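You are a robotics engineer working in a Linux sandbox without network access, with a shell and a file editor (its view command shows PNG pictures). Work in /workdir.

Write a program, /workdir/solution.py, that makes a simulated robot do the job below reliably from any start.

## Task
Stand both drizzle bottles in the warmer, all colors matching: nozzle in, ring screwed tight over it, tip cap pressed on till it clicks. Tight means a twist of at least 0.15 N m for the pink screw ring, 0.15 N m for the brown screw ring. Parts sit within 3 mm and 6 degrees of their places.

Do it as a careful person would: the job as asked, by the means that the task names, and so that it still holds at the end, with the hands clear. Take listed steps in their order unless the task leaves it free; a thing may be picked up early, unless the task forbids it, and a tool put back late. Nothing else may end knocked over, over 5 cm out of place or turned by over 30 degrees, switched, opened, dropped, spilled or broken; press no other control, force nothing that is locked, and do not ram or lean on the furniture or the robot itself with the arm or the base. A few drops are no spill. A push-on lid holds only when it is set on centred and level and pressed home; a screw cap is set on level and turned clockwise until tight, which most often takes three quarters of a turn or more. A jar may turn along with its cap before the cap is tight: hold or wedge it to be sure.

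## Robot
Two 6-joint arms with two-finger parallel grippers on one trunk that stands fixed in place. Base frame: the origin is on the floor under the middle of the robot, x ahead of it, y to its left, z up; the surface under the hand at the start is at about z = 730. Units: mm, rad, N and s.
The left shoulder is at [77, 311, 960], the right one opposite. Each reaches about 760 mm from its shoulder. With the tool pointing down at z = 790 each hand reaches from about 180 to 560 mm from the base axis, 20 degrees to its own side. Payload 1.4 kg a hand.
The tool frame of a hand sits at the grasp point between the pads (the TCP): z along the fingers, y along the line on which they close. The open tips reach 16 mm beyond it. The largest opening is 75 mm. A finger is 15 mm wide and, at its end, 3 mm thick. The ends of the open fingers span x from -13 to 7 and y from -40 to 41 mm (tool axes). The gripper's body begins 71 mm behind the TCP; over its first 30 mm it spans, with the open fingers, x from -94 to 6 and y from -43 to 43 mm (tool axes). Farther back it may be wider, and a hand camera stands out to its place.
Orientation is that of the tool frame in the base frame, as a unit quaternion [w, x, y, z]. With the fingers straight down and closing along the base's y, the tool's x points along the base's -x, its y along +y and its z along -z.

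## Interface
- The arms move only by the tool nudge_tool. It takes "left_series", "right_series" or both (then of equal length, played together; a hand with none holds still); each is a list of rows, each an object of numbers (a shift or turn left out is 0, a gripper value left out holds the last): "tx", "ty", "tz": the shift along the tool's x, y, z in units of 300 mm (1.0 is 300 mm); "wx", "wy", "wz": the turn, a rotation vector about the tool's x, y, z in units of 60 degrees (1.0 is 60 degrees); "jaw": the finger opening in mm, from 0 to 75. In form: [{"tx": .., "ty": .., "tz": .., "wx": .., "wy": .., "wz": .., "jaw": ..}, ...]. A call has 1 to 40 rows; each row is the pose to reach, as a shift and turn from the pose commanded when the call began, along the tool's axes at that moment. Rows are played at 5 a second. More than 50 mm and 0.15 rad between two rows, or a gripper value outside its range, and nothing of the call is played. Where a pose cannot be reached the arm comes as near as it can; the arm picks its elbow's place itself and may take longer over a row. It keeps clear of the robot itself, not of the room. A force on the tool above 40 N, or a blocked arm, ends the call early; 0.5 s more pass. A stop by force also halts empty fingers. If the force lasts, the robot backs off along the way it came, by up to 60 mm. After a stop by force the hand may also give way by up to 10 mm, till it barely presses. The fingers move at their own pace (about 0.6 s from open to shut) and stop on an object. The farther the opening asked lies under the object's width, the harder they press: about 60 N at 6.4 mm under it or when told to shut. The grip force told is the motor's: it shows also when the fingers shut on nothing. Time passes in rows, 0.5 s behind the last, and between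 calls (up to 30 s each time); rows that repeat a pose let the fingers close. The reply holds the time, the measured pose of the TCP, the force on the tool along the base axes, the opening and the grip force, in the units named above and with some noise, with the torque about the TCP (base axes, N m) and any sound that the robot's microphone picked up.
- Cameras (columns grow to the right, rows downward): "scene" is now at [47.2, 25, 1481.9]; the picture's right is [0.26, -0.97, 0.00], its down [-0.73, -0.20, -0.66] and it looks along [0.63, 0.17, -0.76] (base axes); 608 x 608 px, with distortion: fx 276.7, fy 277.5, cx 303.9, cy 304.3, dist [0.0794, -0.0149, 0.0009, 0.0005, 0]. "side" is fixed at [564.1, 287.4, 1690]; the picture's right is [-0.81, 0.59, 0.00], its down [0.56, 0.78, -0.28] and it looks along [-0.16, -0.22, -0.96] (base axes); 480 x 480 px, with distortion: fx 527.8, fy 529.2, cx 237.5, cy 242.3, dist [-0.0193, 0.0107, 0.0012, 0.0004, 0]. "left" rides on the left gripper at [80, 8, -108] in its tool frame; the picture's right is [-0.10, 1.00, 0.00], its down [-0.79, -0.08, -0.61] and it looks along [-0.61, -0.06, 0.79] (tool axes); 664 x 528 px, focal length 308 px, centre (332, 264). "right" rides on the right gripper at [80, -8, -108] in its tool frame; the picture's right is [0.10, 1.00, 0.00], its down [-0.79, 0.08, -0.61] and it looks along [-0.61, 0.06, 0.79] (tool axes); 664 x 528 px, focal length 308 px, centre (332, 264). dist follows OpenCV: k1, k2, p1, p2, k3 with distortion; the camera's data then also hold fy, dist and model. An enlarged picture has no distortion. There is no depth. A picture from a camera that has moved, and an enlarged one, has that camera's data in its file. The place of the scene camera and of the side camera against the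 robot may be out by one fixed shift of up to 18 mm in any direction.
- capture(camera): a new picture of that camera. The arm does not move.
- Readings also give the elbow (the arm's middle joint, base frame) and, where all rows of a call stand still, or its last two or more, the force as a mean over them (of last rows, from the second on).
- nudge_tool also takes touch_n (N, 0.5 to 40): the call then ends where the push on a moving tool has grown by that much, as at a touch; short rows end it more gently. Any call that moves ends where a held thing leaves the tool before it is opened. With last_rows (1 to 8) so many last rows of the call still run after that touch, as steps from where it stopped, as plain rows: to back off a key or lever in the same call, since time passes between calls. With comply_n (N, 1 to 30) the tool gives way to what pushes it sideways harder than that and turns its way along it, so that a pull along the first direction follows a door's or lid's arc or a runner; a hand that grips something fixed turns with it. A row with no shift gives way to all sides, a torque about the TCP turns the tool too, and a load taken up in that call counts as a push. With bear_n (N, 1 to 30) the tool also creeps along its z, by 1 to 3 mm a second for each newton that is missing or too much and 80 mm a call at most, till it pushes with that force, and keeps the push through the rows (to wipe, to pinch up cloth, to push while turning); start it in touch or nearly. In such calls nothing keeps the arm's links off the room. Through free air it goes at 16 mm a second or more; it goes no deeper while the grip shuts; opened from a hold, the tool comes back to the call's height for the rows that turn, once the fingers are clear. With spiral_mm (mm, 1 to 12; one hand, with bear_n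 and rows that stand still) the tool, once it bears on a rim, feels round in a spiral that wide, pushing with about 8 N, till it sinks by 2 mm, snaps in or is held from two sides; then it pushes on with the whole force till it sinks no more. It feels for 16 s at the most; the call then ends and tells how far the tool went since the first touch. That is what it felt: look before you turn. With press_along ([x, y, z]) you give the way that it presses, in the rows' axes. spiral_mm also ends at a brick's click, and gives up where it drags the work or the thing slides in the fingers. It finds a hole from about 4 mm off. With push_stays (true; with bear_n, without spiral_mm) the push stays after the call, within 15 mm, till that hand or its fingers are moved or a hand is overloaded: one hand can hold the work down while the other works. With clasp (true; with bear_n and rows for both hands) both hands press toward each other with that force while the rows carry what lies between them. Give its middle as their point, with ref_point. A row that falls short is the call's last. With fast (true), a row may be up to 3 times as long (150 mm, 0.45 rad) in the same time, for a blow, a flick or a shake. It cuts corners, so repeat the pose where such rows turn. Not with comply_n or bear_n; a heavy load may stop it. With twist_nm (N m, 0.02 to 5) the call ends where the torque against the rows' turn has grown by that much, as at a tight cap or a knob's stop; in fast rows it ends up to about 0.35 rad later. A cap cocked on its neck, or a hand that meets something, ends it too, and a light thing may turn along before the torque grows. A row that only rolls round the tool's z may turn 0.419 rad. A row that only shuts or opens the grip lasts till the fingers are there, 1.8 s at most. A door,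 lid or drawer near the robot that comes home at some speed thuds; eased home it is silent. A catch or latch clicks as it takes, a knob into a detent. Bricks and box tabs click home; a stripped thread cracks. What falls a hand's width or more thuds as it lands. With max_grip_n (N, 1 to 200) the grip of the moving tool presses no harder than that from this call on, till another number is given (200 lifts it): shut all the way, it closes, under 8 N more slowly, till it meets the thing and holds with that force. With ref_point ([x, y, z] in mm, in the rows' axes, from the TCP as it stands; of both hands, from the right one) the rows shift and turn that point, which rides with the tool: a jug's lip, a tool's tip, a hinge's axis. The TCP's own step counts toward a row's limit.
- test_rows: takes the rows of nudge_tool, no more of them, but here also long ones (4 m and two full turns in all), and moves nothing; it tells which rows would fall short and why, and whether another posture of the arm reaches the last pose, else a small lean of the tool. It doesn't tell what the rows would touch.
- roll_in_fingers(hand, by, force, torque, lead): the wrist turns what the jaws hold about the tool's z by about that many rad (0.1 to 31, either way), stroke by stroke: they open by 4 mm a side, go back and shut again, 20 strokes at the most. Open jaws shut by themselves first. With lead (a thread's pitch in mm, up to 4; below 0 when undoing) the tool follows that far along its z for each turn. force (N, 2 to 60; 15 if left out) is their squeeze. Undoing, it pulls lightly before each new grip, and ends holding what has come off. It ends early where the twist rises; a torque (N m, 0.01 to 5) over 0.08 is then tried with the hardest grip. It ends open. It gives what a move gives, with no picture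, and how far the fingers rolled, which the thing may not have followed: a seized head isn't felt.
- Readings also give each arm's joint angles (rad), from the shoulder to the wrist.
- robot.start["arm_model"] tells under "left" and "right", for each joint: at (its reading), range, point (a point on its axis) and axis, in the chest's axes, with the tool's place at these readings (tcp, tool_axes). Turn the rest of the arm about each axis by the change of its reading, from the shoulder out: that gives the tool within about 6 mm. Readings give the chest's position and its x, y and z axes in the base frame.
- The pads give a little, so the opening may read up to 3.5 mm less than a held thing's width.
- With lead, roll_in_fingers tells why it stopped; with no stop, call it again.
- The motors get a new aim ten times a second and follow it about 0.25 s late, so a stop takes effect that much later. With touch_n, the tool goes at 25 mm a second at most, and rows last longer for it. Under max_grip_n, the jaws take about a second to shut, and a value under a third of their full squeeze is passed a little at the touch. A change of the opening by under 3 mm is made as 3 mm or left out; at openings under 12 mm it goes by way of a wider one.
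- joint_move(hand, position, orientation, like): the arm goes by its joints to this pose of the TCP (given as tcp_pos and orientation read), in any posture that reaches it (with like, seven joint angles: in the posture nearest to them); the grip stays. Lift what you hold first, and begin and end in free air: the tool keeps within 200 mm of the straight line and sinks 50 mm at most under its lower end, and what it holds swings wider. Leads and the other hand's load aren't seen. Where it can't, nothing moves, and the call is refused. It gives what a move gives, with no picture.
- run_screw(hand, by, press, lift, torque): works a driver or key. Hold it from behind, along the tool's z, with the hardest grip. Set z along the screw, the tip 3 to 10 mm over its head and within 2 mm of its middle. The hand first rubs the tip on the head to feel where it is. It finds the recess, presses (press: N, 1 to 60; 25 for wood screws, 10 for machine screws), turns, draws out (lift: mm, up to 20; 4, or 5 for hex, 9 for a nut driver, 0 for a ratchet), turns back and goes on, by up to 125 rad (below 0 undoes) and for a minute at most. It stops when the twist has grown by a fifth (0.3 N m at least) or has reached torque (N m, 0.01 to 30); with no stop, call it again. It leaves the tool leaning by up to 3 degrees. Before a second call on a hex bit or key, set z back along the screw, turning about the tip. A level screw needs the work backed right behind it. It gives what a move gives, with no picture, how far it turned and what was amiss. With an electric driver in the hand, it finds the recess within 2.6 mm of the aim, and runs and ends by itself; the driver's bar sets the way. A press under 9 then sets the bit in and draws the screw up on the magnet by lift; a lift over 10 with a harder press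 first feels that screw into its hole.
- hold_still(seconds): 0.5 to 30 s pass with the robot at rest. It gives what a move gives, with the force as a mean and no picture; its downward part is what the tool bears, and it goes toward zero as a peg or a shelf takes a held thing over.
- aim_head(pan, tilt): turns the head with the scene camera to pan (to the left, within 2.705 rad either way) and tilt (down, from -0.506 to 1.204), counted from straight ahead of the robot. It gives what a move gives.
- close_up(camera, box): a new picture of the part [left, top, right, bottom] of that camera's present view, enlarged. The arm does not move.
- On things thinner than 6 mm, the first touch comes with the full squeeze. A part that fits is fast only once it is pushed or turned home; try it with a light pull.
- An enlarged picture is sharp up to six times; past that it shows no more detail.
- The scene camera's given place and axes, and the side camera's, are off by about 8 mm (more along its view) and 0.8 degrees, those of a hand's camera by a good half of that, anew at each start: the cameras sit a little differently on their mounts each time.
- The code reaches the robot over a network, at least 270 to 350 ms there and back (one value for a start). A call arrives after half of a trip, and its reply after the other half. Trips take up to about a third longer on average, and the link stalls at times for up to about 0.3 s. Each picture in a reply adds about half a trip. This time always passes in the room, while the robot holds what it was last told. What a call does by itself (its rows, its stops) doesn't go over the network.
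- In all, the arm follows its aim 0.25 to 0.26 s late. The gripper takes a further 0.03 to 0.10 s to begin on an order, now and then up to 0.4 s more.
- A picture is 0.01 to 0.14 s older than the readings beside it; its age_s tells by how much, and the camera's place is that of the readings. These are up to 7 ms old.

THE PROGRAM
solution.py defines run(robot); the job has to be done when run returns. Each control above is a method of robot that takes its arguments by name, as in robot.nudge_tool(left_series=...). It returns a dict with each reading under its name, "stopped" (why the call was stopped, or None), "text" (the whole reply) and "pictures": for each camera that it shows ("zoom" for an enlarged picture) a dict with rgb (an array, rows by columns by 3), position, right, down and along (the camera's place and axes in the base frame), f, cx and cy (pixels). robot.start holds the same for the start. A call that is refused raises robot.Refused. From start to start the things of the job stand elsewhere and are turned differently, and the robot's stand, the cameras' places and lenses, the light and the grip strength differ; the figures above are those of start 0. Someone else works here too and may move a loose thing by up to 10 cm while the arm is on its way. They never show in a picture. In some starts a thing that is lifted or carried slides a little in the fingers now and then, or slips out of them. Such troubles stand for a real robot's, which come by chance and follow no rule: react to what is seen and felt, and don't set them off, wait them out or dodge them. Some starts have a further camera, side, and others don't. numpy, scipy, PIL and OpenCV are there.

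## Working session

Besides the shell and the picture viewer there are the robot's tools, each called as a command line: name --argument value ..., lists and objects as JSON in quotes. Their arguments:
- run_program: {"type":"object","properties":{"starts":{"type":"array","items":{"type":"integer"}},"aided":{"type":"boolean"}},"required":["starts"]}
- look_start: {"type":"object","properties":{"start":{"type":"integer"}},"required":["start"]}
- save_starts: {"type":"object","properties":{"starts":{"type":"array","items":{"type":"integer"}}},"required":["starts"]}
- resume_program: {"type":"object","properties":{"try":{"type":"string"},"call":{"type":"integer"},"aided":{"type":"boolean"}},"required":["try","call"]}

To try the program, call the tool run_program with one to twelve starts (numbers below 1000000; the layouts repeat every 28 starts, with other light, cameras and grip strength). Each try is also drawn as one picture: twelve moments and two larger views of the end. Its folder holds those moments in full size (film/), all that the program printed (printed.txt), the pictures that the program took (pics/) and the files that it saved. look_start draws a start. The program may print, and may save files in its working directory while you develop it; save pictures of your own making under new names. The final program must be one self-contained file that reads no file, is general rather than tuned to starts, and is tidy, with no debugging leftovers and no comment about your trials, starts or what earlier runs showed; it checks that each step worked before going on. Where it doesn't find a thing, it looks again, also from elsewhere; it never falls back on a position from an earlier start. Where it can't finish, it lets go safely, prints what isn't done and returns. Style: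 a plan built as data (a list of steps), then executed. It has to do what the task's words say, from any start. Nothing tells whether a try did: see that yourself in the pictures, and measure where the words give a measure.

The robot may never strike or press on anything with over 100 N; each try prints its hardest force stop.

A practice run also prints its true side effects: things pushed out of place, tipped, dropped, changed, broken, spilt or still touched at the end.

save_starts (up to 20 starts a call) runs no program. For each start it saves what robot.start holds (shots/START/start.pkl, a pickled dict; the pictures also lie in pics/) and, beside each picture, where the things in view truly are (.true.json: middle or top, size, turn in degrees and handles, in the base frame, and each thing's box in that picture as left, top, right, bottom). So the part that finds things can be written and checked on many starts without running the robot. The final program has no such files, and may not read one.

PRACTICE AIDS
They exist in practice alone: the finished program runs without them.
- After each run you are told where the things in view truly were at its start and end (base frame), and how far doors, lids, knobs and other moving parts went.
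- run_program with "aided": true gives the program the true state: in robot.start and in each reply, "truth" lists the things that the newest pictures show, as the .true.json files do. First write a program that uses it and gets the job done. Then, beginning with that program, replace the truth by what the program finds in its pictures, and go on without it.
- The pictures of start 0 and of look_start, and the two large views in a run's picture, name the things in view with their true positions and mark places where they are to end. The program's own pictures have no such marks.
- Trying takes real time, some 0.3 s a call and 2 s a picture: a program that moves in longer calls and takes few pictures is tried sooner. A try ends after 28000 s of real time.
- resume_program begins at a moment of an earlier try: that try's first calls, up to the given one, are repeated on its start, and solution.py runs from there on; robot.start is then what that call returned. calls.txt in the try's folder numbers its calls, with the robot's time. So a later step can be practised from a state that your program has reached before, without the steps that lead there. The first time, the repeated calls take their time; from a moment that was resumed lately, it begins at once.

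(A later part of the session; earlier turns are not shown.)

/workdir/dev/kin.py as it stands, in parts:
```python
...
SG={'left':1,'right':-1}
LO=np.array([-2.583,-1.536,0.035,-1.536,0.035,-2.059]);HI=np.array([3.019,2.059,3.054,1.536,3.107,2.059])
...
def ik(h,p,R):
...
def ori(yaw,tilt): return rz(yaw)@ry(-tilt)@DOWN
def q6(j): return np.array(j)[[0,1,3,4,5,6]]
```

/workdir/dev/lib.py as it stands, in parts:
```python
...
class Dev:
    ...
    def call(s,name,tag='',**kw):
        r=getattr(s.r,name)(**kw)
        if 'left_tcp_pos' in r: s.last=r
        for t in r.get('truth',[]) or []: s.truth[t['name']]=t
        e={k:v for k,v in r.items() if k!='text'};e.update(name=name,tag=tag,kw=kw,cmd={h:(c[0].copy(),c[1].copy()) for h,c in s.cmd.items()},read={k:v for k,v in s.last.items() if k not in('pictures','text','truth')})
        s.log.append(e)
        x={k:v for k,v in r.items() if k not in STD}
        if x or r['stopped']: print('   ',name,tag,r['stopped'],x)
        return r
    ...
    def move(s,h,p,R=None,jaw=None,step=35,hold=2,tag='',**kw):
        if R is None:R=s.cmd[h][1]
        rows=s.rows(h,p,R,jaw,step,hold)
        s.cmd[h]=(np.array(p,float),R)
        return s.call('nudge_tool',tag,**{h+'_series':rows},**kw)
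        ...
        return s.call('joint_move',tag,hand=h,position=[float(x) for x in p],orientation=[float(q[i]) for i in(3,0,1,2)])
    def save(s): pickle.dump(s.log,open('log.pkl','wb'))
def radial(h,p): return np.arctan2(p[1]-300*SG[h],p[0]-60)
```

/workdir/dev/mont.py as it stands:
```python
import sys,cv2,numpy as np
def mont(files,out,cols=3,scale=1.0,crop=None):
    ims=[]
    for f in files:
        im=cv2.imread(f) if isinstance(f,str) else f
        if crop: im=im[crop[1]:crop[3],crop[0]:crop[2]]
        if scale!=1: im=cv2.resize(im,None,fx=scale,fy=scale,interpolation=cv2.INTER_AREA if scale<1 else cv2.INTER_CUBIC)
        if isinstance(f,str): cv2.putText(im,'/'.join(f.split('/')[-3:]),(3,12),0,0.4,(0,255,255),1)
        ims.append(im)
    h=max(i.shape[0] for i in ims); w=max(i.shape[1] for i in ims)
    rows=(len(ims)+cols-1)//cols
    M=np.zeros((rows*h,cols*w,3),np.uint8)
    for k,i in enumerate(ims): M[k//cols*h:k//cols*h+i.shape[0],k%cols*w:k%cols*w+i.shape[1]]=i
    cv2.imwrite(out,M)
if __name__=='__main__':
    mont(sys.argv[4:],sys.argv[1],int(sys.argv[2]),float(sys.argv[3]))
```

```bash
cd /workdir; cat > dev/t.py <<'E'
import sys;sys.path.insert(0,'dev')
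from lib import *
np.set_printoptions(precision=1,suppress=True,linewidth=190,formatter={'float':lambda x:'%6.1f'%x})
L=pickle.load(open('runs/005_start0/log.pkl','rb'))
h='left';pq=None
for e in L:
    p,R=e['cmd'][h];qc=ik(h,p,R);q=q6(e[h+'_joint angles'])
    if pq is None:pq=qc
    print('%5s'%e['tag'],'%5.1f'%e['clock'],'dp',np.array(e[h+'_tcp_pos'])-p,'dq',(q-qc)*1e3,'step',(qc-pq)*1e3,'F',np.array(e.get(h+'_mean force',e[h+'_ft_force'])))
    pq=qc
E
python3 dev/t.py
```

```text
        1.5 dp [  -0.8   -1.4    3.7] dq [   4.8  -11.3    3.1    2.0    2.2   -3.0] step [   0.0    0.0    0.0    0.0    0.0    0.0] F [   1.2   -0.8    0.6]
still   3.0 dp [  -0.8   -1.5    3.5] dq [   4.8  -11.3    3.1   -0.0    0.2   -3.0] step [   0.0    0.0    0.0    0.0    0.0    0.0] F [  -0.6   -0.0    0.1]
still   4.4 dp [  -0.8   -1.4    3.5] dq [   4.8  -11.3    3.1   -0.0    0.2   -3.0] step [   0.0    0.0    0.0    0.0    0.0    0.0] F [  -0.3   -0.0    0.4]
still   5.8 dp [  -0.8   -1.4    3.4] dq [   3.8  -11.3    3.1   -0.0    0.2   -3.0] step [   0.0    0.0    0.0    0.0    0.0    0.0] F [  -0.3   -0.2    0.3]
  ax0   7.1 dp [  -2.1   -0.9    0.9] dq [   4.0  -10.1   11.9   -5.1    1.1   -3.0] step [  -2.2   10.8  -15.8    5.0   -0.9   -2.0] F [  -0.5    0.2   -0.3]
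  ax0   8.3 dp [  -1.2   -1.8    2.0] dq [   6.1  -11.9   11.8  -10.2    2.0   -1.1] step [  -2.1   10.8  -16.0    5.2   -0.9   -1.9] F [  -2.5    0.7    0.4]
  ax0   9.6 dp [  -1.6   -2.4    2.0] dq [   6.2  -13.8   16.0  -13.6    2.9    0.8] step [  -2.1   10.9  -16.2    5.3   -0.9   -1.9] F [  -2.9   -0.6   -0.7]
  ax0  10.8 dp [  -1.5   -3.0    2.1] dq [   8.3  -14.7   16.4  -14.0    3.8    2.6] step [  -2.1   10.9  -16.4    5.5   -0.9   -1.9] F [  -2.3    0.5    0.4]
  ax0  12.1 dp [  -1.6   -3.3    2.3] dq [   8.3  -13.7   14.0  -12.6    4.6    4.5] step [  -2.0   11.0  -16.6    5.6   -0.9   -1.8] F [  -0.8    0.0    0.0]
  ax0  13.3 dp [   1.4   -3.4    2.5] dq [   6.3   -4.7   -2.6   -7.0    3.8    2.6] step [   2.0  -11.0   16.6   -5.6    0.9    1.8] F [   0.0    0.3   -0.3]
  ax0  14.5 dp [   2.1   -2.6   -0.1] dq [   4.2    6.2   -8.0   -1.6    2.9    0.8] step [   2.1  -10.9   16.4   -5.5    0.9    1.9] F [   1.4   -0.4    0.1]
  ax0  15.8 dp [   0.0   -0.9   -5.1] dq [   2.1   16.1   -7.2    3.8    2.0   -1.1] step [   2.1  -10.9   16.2   -5.3    0.9    1.9] F [   1.5   -1.6   -0.7]
  ax0  17.0 dp [  -0.5   -0.1   -4.9] dq [  -0.0   13.9   -7.1    6.9    1.1   -3.0] step [   2.1  -10.8   16.0   -5.2    0.9    1.9] F [   2.3   -1.8    0.7]
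  ax0  18.3 dp [  -0.6    0.7   -4.8] dq [  -0.2   14.7   -5.9    7.0    0.2   -3.0] step [   2.2  -10.8   15.8   -5.0    0.9    2.0] F [   1.2   -1.0    0.3]
  ax0  19.6 dp [  -1.7    1.4   -4.9] dq [  -2.4    9.4   -0.6    4.9   -0.7   -5.0] step [   2.2  -10.7   15.6   -4.9    0.9    2.0] F [   2.0   -0.1   -0.7]
  ax0  20.8 dp [  -1.2    0.9   -4.6] dq [  -0.6   13.0   -4.0    5.7    0.3   -6.0] step [   2.2  -10.6   15.4   -4.8    0.9    2.0] F [   3.3   -0.6   -0.1]
  ax0  22.1 dp [  -0.9    1.8   -5.6] dq [  -2.8   13.6   -1.3    3.3   -2.6   -8.0] step [   2.2  -10.6   15.3   -4.7    0.9    2.0] F [   1.9   -0.7   -0.1]
  ax0  23.3 dp [  -0.2    1.8   -5.5] dq [  -4.1   17.2   -4.3    4.9   -1.6   -6.1] step [   2.3  -10.6   15.1   -4.5    1.0    2.1] F [   2.4   -0.1    0.3]
  ax0  24.5 dp [   0.1    0.7   -5.4] dq [  -2.4   16.7   -7.3    5.3   -2.5   -3.2] step [   2.3  -10.5   14.9   -4.4    1.0    2.1] F [   0.8    0.4    0.2]
  ax0  25.9 dp [  -2.8    0.8   -5.5] dq [  -0.1    8.2    7.7   -0.1   -1.6   -1.1] step [  -2.3   10.5  -14.9    4.4   -1.0   -2.1] F [   1.2    0.6   -0.6]
  ax0  27.1 dp [  -3.9    1.2   -3.9] dq [  -1.8   -2.4   17.7   -4.7   -0.6   -1.0] step [  -2.3   10.6  -15.1    4.5   -1.0   -2.1] F [  -1.3    2.0   -1.2]
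  ax0  28.4 dp [  -2.4    0.0    0.4] dq [   0.4  -13.0   17.0   -9.3   -1.7    1.0] step [  -2.2   10.6  -15.3    4.7   -0.9   -2.0] F [  -1.6   -0.3   -0.8]
  ax0  29.6 dp [  -1.2   -0.8    1.3] dq [   1.6  -12.6   15.4  -13.1   -0.7    3.0] step [  -2.2   10.6  -15.4    4.8   -0.9   -2.0] F [  -2.8   -0.1   -1.3]
  ax0  30.9 dp [  -0.4   -1.7    1.2] dq [   3.8   -9.3   12.1  -12.0    0.2    5.0] step [  -2.2   10.7  -15.6    4.9   -0.9   -2.0] F [  -1.8    0.9    0.5]
  ax1  32.1 dp [  -0.2   -4.0    1.3] dq [   8.8   -6.0    7.3  -10.5    3.2   11.4] step [  -7.0   -3.3    4.8   -1.5   -3.0   -6.4] F [  -1.0   -0.4   -0.4]
  ax1  33.4 dp [   0.9   -3.2    1.4] dq [   6.9   -2.8    2.6   -9.1    6.1   12.7] step [  -7.0   -3.2    4.7   -1.4   -3.0   -6.4] F [  -0.7    0.6    0.0]
  ax1  34.6 dp [   1.8   -2.5    1.4] dq [   5.0    0.3   -1.9   -7.7    9.1   12.2] step [  -7.1   -3.1    4.5   -1.4   -3.0   -6.4] F [   0.0   -0.2    0.2]
  ax1  35.9 dp [   2.6   -2.6    1.2] dq [   7.1    3.3   -6.3   -6.4   10.1   13.6] step [  -7.1   -3.0    4.4   -1.3   -3.0   -6.4] F [   0.2   -0.1    0.9]
  ax1  37.2 dp [   3.4   -2.1    1.5] dq [   6.2    4.2  -10.6   -5.2   11.2   11.1] step [  -7.1   -2.9    4.3   -1.2   -3.0   -6.5] F [   1.2   -1.8   -0.2]
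  ax1  38.5 dp [   3.0   -0.4    1.2] dq [   0.1    3.3   -6.3   -6.4    8.1    6.6] step [   7.1    2.9   -4.3    1.2    3.0    6.5] F [   0.6   -0.6   -0.4]
  ax1  39.7 dp [   2.6    1.3    1.1] dq [  -3.0    0.3   -1.9   -7.7    5.1    0.2] step [   7.1    3.0   -4.4    1.3    3.0    6.4] F [   0.3    0.8   -1.8]
  ax1  41.0 dp [   2.2    2.1    1.1] dq [  -3.1   -2.8    2.6   -9.1    2.1   -3.3] step [   7.1    3.1   -4.5    1.4    3.0    6.4] F [  -1.0    0.5    0.1]
  ax1  42.3 dp [   1.3    1.6    1.1] dq [  -3.2   -6.0    7.3   -9.5    1.2   -3.6] step [   7.0    3.2   -4.7    1.4    3.0    6.4] F [  -0.9    0.8   -0.5]
  ax1  43.5 dp [   0.6    2.4    1.4] dq [  -5.2   -9.3   12.1  -11.0   -1.8   -5.0] step [   7.0    3.3   -4.8    1.5    3.0    6.4] F [  -0.8   -0.2   -1.0]
  ax1  44.8 dp [  -0.7    0.6    1.2] dq [  -2.2  -12.7   15.0  -12.6   -4.7   -3.3] step [   7.0    3.4   -4.9    1.6    3.0    6.3] F [  -1.7   -0.4    0.0]
  ax1  46.0 dp [  -0.4    0.7    2.9] dq [  -3.1  -13.1   11.0   -8.2   -7.7   -3.6] step [   7.0    3.4   -5.1    1.6    2.9    6.3] F [  -1.5    1.3   -0.5]
  ax1  47.2 dp [   0.4    0.3    2.6] dq [  -3.0  -11.6    9.3   -8.9   -8.6   -4.9] step [   6.9    3.5   -5.2    1.7    2.9    6.3] F [  -1.8    1.1    0.3]
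  ax1  48.5 dp [   0.2   -0.5    2.8] dq [  -1.9  -11.3    7.6   -8.7   -8.5   -2.2] step [   6.9    3.6   -5.3    1.8    2.9    6.2] F [  -1.2    1.1   -0.5]
  ax1  49.7 dp [  -0.5    0.1    2.8] dq [  -2.8  -13.0   11.1  -10.6   -9.4   -3.4] step [   6.9    3.7   -5.5    1.9    2.9    6.2] F [  -1.0    1.5    0.4]
  ax1  50.9 dp [  -0.1   -1.9    2.9] dq [   2.1   -9.3    5.6   -8.7   -6.5    0.8] step [  -6.9   -3.7    5.5   -1.9   -2.9   -6.2] F [  -1.1    1.0    0.0]
  ax1  52.1 dp [   0.5   -3.6    2.9] dq [   5.0   -5.6    0.3   -6.9   -3.6    7.1] step [  -6.9   -3.6    5.3   -1.8   -2.9   -6.2] F [  -1.3   -0.7    0.1]
  ax1  53.4 dp [   1.3   -4.0    3.0] dq [   4.9   -4.1   -3.0   -5.2   -0.7   10.4] step [  -6.9   -3.5    5.2   -1.7   -2.9   -6.3] F [  -0.4   -0.3    0.3]
  ax1  54.6 dp [   2.1   -3.3    2.4] dq [   4.8   -0.7   -6.0   -3.6    0.3   10.7] step [  -7.0   -3.4    5.1   -1.6   -2.9   -6.3] F [   1.7   -0.6    0.9]
  ax1  55.9 dp [  -0.7   -3.3   -0.9] dq [   6.8    2.7   -0.9   -2.0    3.2   14.0] step [  -7.0   -3.4    4.9   -1.6   -3.0   -6.3] F [   0.4   -0.8    0.8]
  ax2  57.2 dp [  -1.1   -2.8   -3.8] dq [   6.8    5.5    7.2   -9.0    3.2   14.0] step [   0.0   -2.8   -8.2   11.0    0.0    0.0] F [   2.0   -1.3   -0.9]
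  ax2  58.4 dp [  -2.7   -1.8   -7.1] dq [   4.8    8.1   15.6  -12.0    3.2   12.0] step [   0.0   -2.7   -8.3   11.0    0.0    0.0] F [  -0.3    0.3   -0.9]
  ax2  59.7 dp [  -2.2   -1.5   -8.4] dq [   4.8   10.7   17.0  -16.0    3.2   10.0] step [   0.0   -2.5   -8.5   11.0    0.0    0.0] F [  -1.4   -0.3   -1.2]
  ax2  60.9 dp [  -2.0   -1.3   -9.2] dq [   4.8   13.1   17.7  -18.1    3.2   10.0] step [   0.0   -2.4   -8.6   11.1    0.0    0.0] F [  -0.4   -0.4   -0.2]
  ax2  62.1 dp [  -3.4   -1.1  -11.7] dq [   3.8   13.4   22.5  -19.2    3.2   10.0] step [   0.0   -2.3   -8.8   11.1    0.0    0.0] F [  -1.1    0.1   -1.5]
  ax2  63.4 dp [  -3.3   -1.1   -8.6] dq [   3.8   11.1   13.7   -8.1    3.2   10.0] step [   0.0    2.3    8.8  -11.1    0.0    0.0] F [  -0.3   -0.5   -0.5]
  ax2  64.7 dp [  -2.6   -1.0   -5.9] dq [   3.8    8.7    5.0    0.0    3.2   10.0] step [   0.0    2.4    8.6  -11.1    0.0    0.0] F [   0.5   -0.6    0.4]
  ax2  65.9 dp [  -1.2   -1.4   -2.6] dq [   3.8    6.1   -1.4    2.0    3.2   10.0] step [   0.0    2.5    8.5  -11.0    0.0    0.0] F [   1.2   -0.3    0.7]
  ax2  67.2 dp [  -1.1   -1.5   -1.2] dq [   3.8    3.5   -2.8    4.0    3.2   10.0] step [   0.0    2.7    8.3  -11.0    0.0    0.0] F [   1.2   -0.5    0.0]
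  ax2  68.5 dp [  -0.1   -1.7    0.9] dq [   3.8    2.7   -5.9    5.0    3.2   10.0] step [   0.0    2.8    8.2  -11.0    0.0    0.0] F [   1.2   -0.3    1.2]
  ax2  69.7 dp [  -0.2   -1.7    1.8] dq [   3.8   -0.2   -5.0    5.9    3.2   10.0] step [   0.0    2.9    8.0  -10.9    0.0    0.0] F [   1.4    0.0    1.2]
  ax2  71.0 dp [   0.5   -1.7    3.8] dq [   3.8   -3.2   -7.8    7.8    3.2   10.0] step [   0.0    3.0    7.9  -10.9    0.0    0.0] F [   0.0   -0.3    1.0]
  ax2  72.2 dp [   0.7   -2.0    4.2] dq [   3.8   -6.4   -4.6    4.7    3.2   10.0] step [   0.0    3.1    7.7  -10.9    0.0    0.0] F [   0.6    0.5    0.6]
  ax2  73.5 dp [   0.1   -1.3    4.6] dq [   3.8   -9.6   -2.2    4.5    3.2   10.0] step [   0.0    3.3    7.6  -10.8    0.0    0.0] F [   0.8    0.8    0.3]
  ax2  74.8 dp [   0.0   -1.6    5.6] dq [   3.8  -13.0   -2.6    3.3    3.2   10.0] step [   0.0    3.4    7.4  -10.8    0.0    0.0] F [  -0.3    0.2    0.3]
  ax2  76.0 dp [   0.0   -1.5    2.7] dq [   3.8   -9.6    4.8   -5.5    3.2   10.0] step [   0.0   -3.4   -7.4   10.8    0.0    0.0] F [   0.2   -0.5    1.1]
  ax2  77.2 dp [  -0.9   -1.1   -0.3] dq [   3.8   -6.4   12.4  -11.3    3.2   10.0] step [   0.0   -3.3   -7.6   10.8    0.0    0.0] F [  -0.8    0.0    0.3]
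  ax2  78.5 dp [  -2.5   -0.5   -3.5] dq [   3.8   -3.2   18.2  -13.2    3.2   10.0] step [   0.0   -3.1   -7.7   10.9    0.0    0.0] F [  -2.0    0.9   -0.3]
  ax2  79.7 dp [  -1.4   -0.7   -3.6] dq [   3.8   -0.2   16.0  -15.1    3.2    9.0] step [   0.0   -3.0   -7.9   10.9    0.0    0.0] F [  -0.5    0.0   -0.6]
  ax2  81.0 dp [  -2.3   -0.2   -5.2] dq [   1.8    2.7   17.1  -12.0    3.2    9.0] step [   0.0   -2.9   -8.0   10.9    0.0    0.0] F [  -1.1    0.4   -0.4]
 rand  83.3 dp [  -2.9    3.0    2.1] dq [  -1.6  -16.2   16.4    1.0    9.7   11.6] step [  87.5  131.9    0.7 -143.0 -247.5 -472.6] F [  -2.7    1.0   -0.1]
 rand  85.7 dp [  -1.2   -4.6   -4.0] dq [   7.9    6.4    4.7   -7.7   -9.0   -4.1] step [-121.5  -30.7 -205.3  115.8  273.6  513.8] F [  -0.3    0.1   -0.2]
 rand  88.2 dp [   0.6    2.7    4.5] dq [  -4.6  -20.1   22.1  -14.7    6.2    7.9] step [ 197.4  275.5 -547.4  424.0 -242.2 -494.0] F [  -3.6    1.4   -1.1]
 rand  90.8 dp [  -0.5   -1.3   -1.4] dq [   2.1   14.0  -12.1   11.7   -7.2  -12.8] step [-236.7 -655.1 1079.2 -314.5  153.4  256.7] F [   1.2   -0.7    0.3]
 rand  93.0 dp [  -1.6    3.3   -0.6] dq [  -8.2   -6.7    8.1    3.2  -10.2   -7.2] step [ 434.3   37.7  -81.2  -54.5  125.1  341.4] F [  -1.9    1.6   -0.1]
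 rand  95.4 dp [  -2.3   -1.6   -2.0] dq [   4.2   -9.7   21.2  -16.5   -5.1   -8.3] step [-510.4  -28.0  -88.1  101.6   19.9   38.1] F [  -2.3    0.5   -0.7]
 rand  97.6 dp [  -0.6    0.5    2.3] dq [  -0.0  -15.8   17.7  -12.5   -0.8    0.3] step [ 235.2  479.2 -354.5  -60.9   -1.3   32.4] F [  -2.7    1.6   -0.5]
 rand  99.8 dp [   2.7   -2.2   -2.2] dq [  -2.2   13.6   -9.7   -4.8  -10.8   -7.9] step [  24.2 -291.5  125.4  266.2   36.0  207.2] F [   2.4   -0.5    0.3]
 rand 102.0 dp [   0.5    2.7    3.0] dq [  -1.8  -10.7    6.1   -2.0   12.9   12.4] step [  12.6  247.3 -247.8  -37.8 -164.7 -580.3] F [  -2.8    1.9   -0.6]
 rand 103.9 dp [  -5.4    0.5    2.3] dq [   6.8  -15.2   12.9   10.7   14.0    7.4] step [ -54.6  107.5 -146.8 -140.7 -170.0 -243.0] F [  -3.4    1.4   -0.8]
 rand 106.2 dp [   3.5   -2.8   -3.7] dq [  -1.4   16.7  -10.1  -10.2   -8.3   -5.5] step [ 109.2 -322.9  385.9  286.9  186.2  148.9] F [   1.6   -0.8   -0.1]
 rand 108.0 dp [  -5.0    1.9    2.1] dq [  -0.8  -14.0   15.9    8.1   -7.5   -2.6] step [  33.4  217.7  -43.0 -301.3   51.3  329.1] F [  -2.4    1.6   -0.8]
 rand 110.4 dp [  -3.5   -2.9   -9.1] dq [   6.5   12.2   17.3  -12.8   -8.1   -4.4] step [-342.4 -122.2   56.6   -0.2  136.6  368.9] F [   0.5   -0.3   -0.9]
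 rand 112.3 dp [  -1.0    2.9   -9.3] dq [  -6.3   10.3   20.5  -14.0   -1.9    1.1] step [ 165.9 -122.1  -49.2  188.2  -11.2   -5.6] F [   0.5   -0.1   -0.7]
 rand 114.1 dp [  -0.9    2.2    1.8] dq [  -2.4  -20.1   25.7  -15.0    9.3   10.1] step [  -5.9  342.4 -342.2    2.1  -58.3 -162.9] F [  -1.9    0.4   -0.4]
 rand 116.3 dp [  -0.6   -0.4   -6.0] dq [   2.1   16.0   -6.2    5.3    6.3    4.3] step [-121.5 -230.1  232.9 -137.4 -269.0 -654.3] F [   3.0   -0.8    0.5]
 rand 119.0 dp [  -0.1   -2.9    6.5] dq [   4.4  -15.5   -0.1    5.4   -9.3   -8.9] step [ -45.3  108.5  248.9 -479.1  405.6  722.2] F [  -0.5   -0.1    0.4]
 rand 121.5 dp [  -1.4    2.1    0.6] dq [   1.6  -34.4   61.3  -40.6    9.1    0.1] step [ 292.8  249.9 -840.4  669.0  -21.4   28.0] F [  -3.0    1.8   -1.0]
 rand 123.3 dp [   2.1    0.2   -5.2] dq [   1.9    8.4    5.7  -15.2   14.0   -4.4] step [  21.7 -203.8  368.6   94.5 -107.9   35.5] F [   2.9   -1.7    0.9]
 rand 126.0 dp [  -0.8   -1.0   -6.0] dq [   2.1   11.7    3.4   -2.7    3.7    7.6] step [-134.2 -239.3  344.2 -307.4 -310.7 -862.0] F [   0.9   -0.9    0.1]
 rand 127.8 dp [   1.8    1.4    5.0] dq [  -2.2   -6.6   -7.9    4.7    7.4    8.7] step [ 147.3  209.3 -227.7   11.6  -15.7  -20.0] F [  -2.9    1.2   -0.8]
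 rand 131.1 dp [   5.0   -3.5    6.3] dq [   5.0  -11.4   -6.6   -9.1   -7.2   -9.6] step [-346.2   11.9  209.7   74.8  274.5  794.3] F [  -0.1    0.0    0.4]
 rand 133.3 dp [   0.4    0.4   -8.9] dq [  -2.1   20.5    4.4   -5.4    3.2   12.2] step [ 281.2 -171.9  -98.0  167.4  -28.4 -261.8] F [  -0.2    0.2   -1.1]
 rand 135.3 dp [   2.1   -2.4    0.3] dq [   8.1   17.3  -25.7   15.8    9.4   13.7] step [-212.3 -136.8  492.1 -354.3 -102.1 -422.6] F [   1.6   -0.4   -0.2]
 rand 137.4 dp [  -3.0   -0.5    1.0] dq [  -1.6  -20.5   29.2  -16.5  -11.3   -0.4] step [ 112.7  287.8 -658.9  355.3  102.7  421.1] F [  -3.2    0.8   -0.9]
      143.2 dp [  -2.8   -0.8    1.2] dq [   0.4  -20.5   28.2  -16.5  -11.3   -0.4] step [   0.0    0.0    0.0    0.0    0.0    0.0] F [  -2.3    1.1   -0.7]
```

```bash
cd /workdir; cat >> dev/lib.py <<'E'
def proj(pic,P):
    d=np.asarray(P,float)-pic['position'];z=d@pic['along']
    return np.stack([pic['cx']+pic['f']*(d@pic['right'])/z,pic['cy']+pic.get('fy',pic['f'])*(d@pic['down'])/z],-1)
def okq(q,m=.08): return q is not None and (q>LO+m).all() and (q<HI-m).all() and q[2]>.55
E
cat > solution.py <<'E'
import sys;sys.path.insert(0,'/workdir/dev')
from lib import *
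def run(robot):
    D=Dev(robot);h='left'
    W=np.array(D.truth['bottle warmer']['centre'])
    rng=np.random.default_rng(1)
    for hh in SG:
        for j in(40,20,0,75):
            D.move(hh,*D.cmd[hh],jaw=j,hold=4)
            D.call('capture','jaw',camera=hh)
            D.call('close_up','jawz',camera=hh,box=[182,190,482,429])
    D.move(h,[400,200,930],ori(0,.3))
    for i in range(24):
        while 1:
            yaw=radial(h,W)+rng.uniform(-.9,.9);t=rng.uniform(0.0,.6)
            R=ori(yaw,t);d=rng.uniform(60,150)
            al=R@np.array([-.61,0,.79]);v=al+R@np.array([.79,0,.61])*.28
            c=W+[0,0,20]-v/np.linalg.norm(v)*(d+140)+rng.uniform(-15,15,3)
            p=c-R@[80,8,-107]
            if okq(ik(h,p,R)) and p[2]>(885 if p[1]>190 else 830):break
        q=D.cmd[h][0];D.move(h,[q[0],q[1],max(q[2],p[2],900)]) if q[2]<880 and okq(ik(h,np.array([q[0],q[1],900]),D.cmd[h][1])) else None
        D.move(h,p,R,tag='rand',hold=3)
        r=D.call('capture','view',camera=h)
        if i%4==0:
            u=proj(r['pictures'][h],W+[0,0,10]);D.call('close_up','viewz',camera=h,box=[int(u[0]-130),int(u[1]-103),int(u[0]+130),int(u[1]+104)])
    D.save()
E
```

```text
(no output)
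```

run_program --starts '[0,3,14]' --aided true

```text
start 0: the program ran to its end; ended at 118 s after 87 calls; force stops 0; side effects: none; picture: runs/006_start0/film.png
truly, at the start (base frame, mm): bottle warmer middle [487.0, 169.0, 752.0], turned 123.0 degrees; pink drizzle bottle middle [505.0, 345.0, 788.0], turned -54.0 degrees; pink nozzle middle [538.0, -27.0, 755.0], turned 92.0 degrees; brown drizzle bottle middle [461.0, 412.0, 788.0], turned -54.0 degrees; brown nozzle middle [481.0, -90.0, 755.0], turned 92.0 degrees; pink screw ring middle [483.0, -150.0, 742.0], turned 92.0 degrees; pink tip cap middle [543.0, -87.0, 745.0], turned 92.0 degrees; brown screw ring middle [478.0, -30.0, 742.0], turned 92.0 degrees; brown tip cap middle [543.0, -147.0, 745.0], turned 92.0 degrees; nozzle tray middle [511.0, -89.0, 735.0], turned -88.0 degrees; bottle tray middle [481.0, 377.0, 735.0], turned -54.0 degrees
truly, at the end (base frame, mm): bottle warmer middle [487.0, 169.0, 752.0], turned 123.0 degrees; pink drizzle bottle middle [505.0, 345.0, 788.0], turned -54.0 degrees; pink nozzle middle [538.0, -27.0, 755.0], turned 92.0 degrees; brown drizzle bottle middle [461.0, 412.0, 788.0], turned -54.0 degrees; brown nozzle middle [481.0, -90.0, 755.0], turned 92.0 degrees; pink screw ring middle [483.0, -150.0, 742.0], turned 92.0 degrees; pink tip cap middle [543.0, -87.0, 745.0], turned 92.0 degrees; brown screw ring middle [478.0, -30.0, 742.0], turned 92.0 degrees; brown tip cap middle [543.0, -147.0, 745.0], turned 92.0 degrees; bottle tray middle [481.0, 377.0, 735.0], turned -54.0 degrees; nozzle tray middle [511.0, -89.0, 735.0], turned -88.0 degrees
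    capture jaw None {'taken': ''}
    close_up jawz None {'2.21 times; it has an f, cx and cy of its own': ''}
    capture jaw None {'taken': ''}
    close_up jawz None {'2.21 times; it has an f, cx and cy of its own': ''}
    capture jaw None {'taken': ''}
    close_up jawz None {'2.21 times; it has an f, cx and cy of its own': ''}
    capture jaw None {'taken': ''}
    close_up jawz None {'2.21 times; it has an f, cx and cy of its own': ''}
    capture jaw None {'taken': ''}
    close_up jawz None {'2.21 times; it has an f, cx and cy of its own': ''}
    capture jaw None {'taken': ''}
    close_up jawz None {'2.21 times; it has an f, cx and cy of its own': ''}
    capture jaw None {'taken': ''}
    close_up jawz None {'2.21 times; it has an f, cx and cy of its own': ''}
    capture jaw None {'taken': ''}
    close_up jawz None {'2.21 times; it has an f, cx and cy of its own': ''}
    capture view None {'taken': ''}
    close_up viewz None {'2.55 times; it has an f, cx and cy of its own': ''}
    capture view None {'taken': ''}
    capture view None {'taken': ''}
    capture view None {'taken': ''}
    capture view None {'taken': ''}
    close_up viewz None {'2.55 times; it has an f, cx and cy of its own': ''}
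    capture view None {'taken': ''}
    capture view None {'taken': ''}
    capture view None {'taken': ''}
    capture view None {'taken': ''}
    close_up viewz None {'2.55 times; it has an f, cx and cy of its own': ''}
    capture view None {'taken': ''}
    capture view None {'taken': ''}
    capture view None {'taken': ''}
    capture view None {'taken': ''}
    close_up viewz None {'2.55 times; it has an f, cx and cy of its own': ''}
    capture view None {'taken': ''}
    capture view None {'taken': ''}
    capture view None {'taken': ''}
    capture view None {'taken': ''}
    close_up viewz None {'2.55 times; it has an f, cx and cy of its own': ''}
    capture view None {'taken': ''}
    capture view None {'taken': ''}
    capture view None {'taken': ''}
    capture view None {'taken': ''}
    close_up viewz None {'2.55 times; it has an f, cx and cy of its own': ''}
    capture view None {'taken': ''}
    capture view None {'taken': ''}
    capture view None {'taken': ''}

start 3: the program ran to its end; ended at 118 s after 88 calls; force stops 0; side effects: none; picture: runs/006_start3/film.png
truly, at the start (base frame, mm): bottle warmer middle [507.0, 165.0, 752.0], turned 179.0 degrees; pink drizzle bottle middle [532.0, 377.0, 788.0], turned -91.0 degrees; pink nozzle middle [528.0, -49.0, 755.0], turned 87.0 degrees; brown drizzle bottle middle [539.0, 457.0, 788.0], turned -91.0 degrees; brown nozzle middle [465.0, -106.0, 755.0], turned 87.0 degrees; pink screw ring middle [462.0, -166.0, 742.0], turned 87.0 degrees; pink tip cap middle [527.0, -109.0, 745.0], turned 87.0 degrees; brown screw ring middle [468.0, -46.0, 742.0], turned 87.0 degrees; brown tip cap middle [522.0, -168.0, 745.0], turned 87.0 degrees; nozzle tray middle [495.0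, -107.0, 735.0], turned -93.0 degrees; bottle tray middle [533.0, 417.0, 735.0], turned -91.0 degrees
truly, at the end (base frame, mm): bottle warmer middle [507.0, 165.0, 752.0], turned 179.0 degrees; pink drizzle bottle middle [532.0, 377.0, 788.0], turned -91.0 degrees; pink nozzle middle [528.0, -49.0, 755.0], turned 87.0 degrees; brown drizzle bottle middle [539.0, 457.0, 788.0], turned -91.0 degrees; brown nozzle middle [465.0, -106.0, 755.0], turned 87.0 degrees; pink screw ring middle [462.0, -166.0, 742.0], turned 87.0 degrees; pink tip cap middle [527.0, -109.0, 745.0], turned 87.0 degrees; brown screw ring middle [468.0, -46.0, 742.0], turned 87.0 degrees; brown tip cap middle [522.0, -168.0, 745.0], turned 87.0 degrees; nozzle tray middle [495.0, -107.0, 735.0], turned -93.0 degrees; bottle tray middle [533.0, 417.0, 735.0], turned -91.0 degrees
    capture jaw None {'taken': ''}
    close_up jawz None {'2.21 times; it has an f, cx and cy of its own': ''}
    capture jaw None {'taken': ''}
    close_up jawz None {'2.21 times; it has an f, cx and cy of its own': ''}
    capture jaw None {'taken': ''}
    close_up jawz None {'2.21 times; it has an f, cx and cy of its own': ''}
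    capture jaw None {'taken': ''}
    close_up jawz None {'2.21 times; it has an f, cx and cy of its own': ''}
    capture jaw None {'taken': ''}
    close_up jawz None {'2.21 times; it has an f, cx and cy of its own': ''}
    capture jaw None {'taken': ''}
    close_up jawz None {'2.21 times; it has an f, cx and cy of its own': ''}
    capture jaw None {'taken': ''}
    close_up jawz None {'2.21 times; it has an f, cx and cy of its own': ''}
    capture jaw None {'taken': ''}
    close_up jawz None {'2.21 times; it has an f, cx and cy of its own': ''}
    capture view None {'taken': ''}
    close_up viewz None {'2.55 times; it has an f, cx and cy of its own': ''}
    capture view None {'taken': ''}
    capture view None {'taken': ''}
    capture view None {'taken': ''}
    capture view None {'taken': ''}
    close_up viewz None {'2.55 times; it has an f, cx and cy of its own': ''}
    capture view None {'taken': ''}
    capture view None {'taken': ''}
    capture view None {'taken': ''}
    capture view None {'taken': ''}
    close_up viewz None {'2.55 times; it has an f, cx and cy of its own': ''}
    capture view None {'taken': ''}
    capture view None {'taken': ''}
    capture view None {'taken': ''}
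    capture view None {'taken': ''}
    close_up viewz None {'2.55 times; it has an f, cx and cy of its own': ''}
    capture view None {'taken': ''}
    capture view None {'taken': ''}
    capture view None {'taken': ''}
    capture view None {'taken': ''}
    close_up viewz None {'2.55 times; it has an f, cx and cy of its own': ''}
    capture view None {'taken': ''}
    capture view None {'taken': ''}
    capture view None {'taken': ''}
    capture view None {'taken': ''}
    close_up viewz None {'2.55 times; it has an f, cx and cy of its own': ''}
    capture view None {'taken': ''}
    capture view None {'taken': ''}
    capture view None {'taken': ''}

start 14: the program ran to its end; ended at 127 s after 85 calls; force stops 0; side effects: none; picture: runs/006_start14/film.png
truly, at the start (base frame, mm): bottle warmer middle [531.0, 102.0, 752.0], turned -3.0 degrees; pink drizzle bottle middle [487.0, 321.0, 788.0], turned -115.0 degrees; pink nozzle middle [507.0, -58.0, 755.0], turned 97.0 degrees; brown drizzle bottle middle [526.0, 391.0, 788.0], turned -115.0 degrees; brown nozzle middle [455.0, -125.0, 755.0], turned 97.0 degrees; pink screw ring middle [462.0, -185.0, 742.0], turned 97.0 degrees; pink tip cap middle [516.0, -118.0, 745.0], turned 97.0 degrees; brown screw ring middle [447.0, -66.0, 742.0], turned 97.0 degrees; brown tip cap middle [522.0, -177.0, 745.0], turned 97.0 degrees; nozzle tray middle [484.0, -122.0, 735.0], turned -83.0 degrees; bottle tray middle [504.0, 357.0, 735.0], turned -115.0 degrees
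truly, at the end (base frame, mm): bottle warmer middle [531.0, 102.0, 752.0], turned -3.0 degrees; pink drizzle bottle middle [487.0, 321.0, 788.0], turned -115.0 degrees; pink nozzle middle [507.0, -58.0, 755.0], turned 97.0 degrees; brown drizzle bottle middle [526.0, 391.0, 788.0], turned -115.0 degrees; brown nozzle middle [455.0, -125.0, 755.0], turned 97.0 degrees; pink screw ring middle [462.0, -185.0, 742.0], turned 97.0 degrees; pink tip cap middle [516.0, -118.0, 745.0], turned 97.0 degrees; brown screw ring middle [447.0, -66.0, 742.0], turned 97.0 degrees; brown tip cap middle [522.0, -177.0, 745.0], turned 97.0 degrees; bottle tray middle [504.0, 357.0, 735.0], turned -115.0 degrees; nozzle tray middle [484.0, -122.0, 735.0], turned -83.0 degrees
    capture jaw None {'taken': ''}
    close_up jawz None {'2.21 times; it has an f, cx and cy of its own': ''}
    capture jaw None {'taken': ''}
    close_up jawz None {'2.21 times; it has an f, cx and cy of its own': ''}
    capture jaw None {'taken': ''}
    close_up jawz None {'2.21 times; it has an f, cx and cy of its own': ''}
    capture jaw None {'taken': ''}
    close_up jawz None {'2.21 times; it has an f, cx and cy of its own': ''}
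    capture jaw None {'taken': ''}
    close_up jawz None {'2.21 times; it has an f, cx and cy of its own': ''}
    capture jaw None {'taken': ''}
    close_up jawz None {'2.21 times; it has an f, cx and cy of its own': ''}
    capture jaw None {'taken': ''}
    close_up jawz None {'2.21 times; it has an f, cx and cy of its own': ''}
    capture jaw None {'taken': ''}
    close_up jawz None {'2.21 times; it has an f, cx and cy of its own': ''}
    capture view None {'taken': ''}
    close_up viewz None {'2.55 times; it has an f, cx and cy of its own': ''}
    capture view None {'taken': ''}
    capture view None {'taken': ''}
    capture view None {'taken': ''}
    capture view None {'taken': ''}
    close_up viewz None {'2.55 times; it has an f, cx and cy of its own': ''}
    capture view None {'taken': ''}
    capture view None {'taken': ''}
    capture view None {'taken': ''}
    capture view None {'taken': ''}
    close_up viewz None {'2.55 times; it has an f, cx and cy of its own': ''}
    capture view None {'taken': ''}
    capture view None {'taken': ''}
    capture view None {'taken': ''}
    capture view None {'taken': ''}
    close_up viewz None {'2.55 times; it has an f, cx and cy of its own': ''}
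    capture view None {'taken': ''}
    capture view None {'taken': ''}
    capture view None {'taken': ''}
    capture view None {'taken': ''}
    close_up viewz None {'2.55 times; it has an f, cx and cy of its own': ''}
    capture view None {'taken': ''}
    capture view None {'taken': ''}
    capture view None {'taken': ''}
    capture view None {'taken': ''}
    close_up viewz None {'2.55 times; it has an f, cx and cy of its own': ''}
    capture view None {'taken': ''}
    capture view None {'taken': ''}
    capture view None {'taken': ''}
```

```bash
ls -la --time-style=full-iso /workdir/runs/*/log.pkl
```

```text
-rw-r--r-- 1 agent agent   329240 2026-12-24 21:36:39.451994682 +0000 /workdir/runs/005_start0/log.pkl
-rw-r--r-- 1 agent agent 48666336 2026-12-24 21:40:32.063740029 +0000 /workdir/runs/006_start0/log.pkl
-rw-r--r-- 1 agent agent 48661487 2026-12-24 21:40:42.411740524 +0000 /workdir/runs/006_start14/log.pkl
-rw-r--r-- 1 agent agent 48670405 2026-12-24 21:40:32.171740034 +0000 /workdir/runs/006_start3/log.pkl
```

```bash
cd /workdir; df -h . | tail -1; sed -i "s/        if x or r\['stopped'\]: print('   ',name,tag,r\['stopped'\],x)/        if name not in('capture','close_up') and (x or r['stopped']): s.say('   ',name,tag,r['stopped'],x)/" dev/lib.py; sed -i "s/    def save(s)/    def say(s,*a): print(*a,file=open('dbg.txt','a'))\n    def save(s)/" dev/lib.py; cat > dev/t.py <<'E'
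import sys;sys.path.insert(0,'dev')
from lib import *
from mont import mont
import cv2
L=pickle.load(open('runs/006_start0/log.pkl','rb'))
g=lambda e:cv2.cvtColor(list(e['pictures'].values())[0]['rgb'],cv2.COLOR_RGB2BGR)
gam=lambda i:(255*(i/255.)**.55).astype(np.uint8)
mont([gam(g(e)) for e in L if e['tag']=='jawz'][:3]+[gam(g(e)) for e in L if e['tag']=='jawz'][4:7],'dev/m1.png',3,.9)
mont([g(e) for e in L if e['tag']=='viewz'],'dev/m2.png',3,.9)
E
python3 dev/t.py
```

```text
/dev/vda        252G  1.8G   80G   3% /
```

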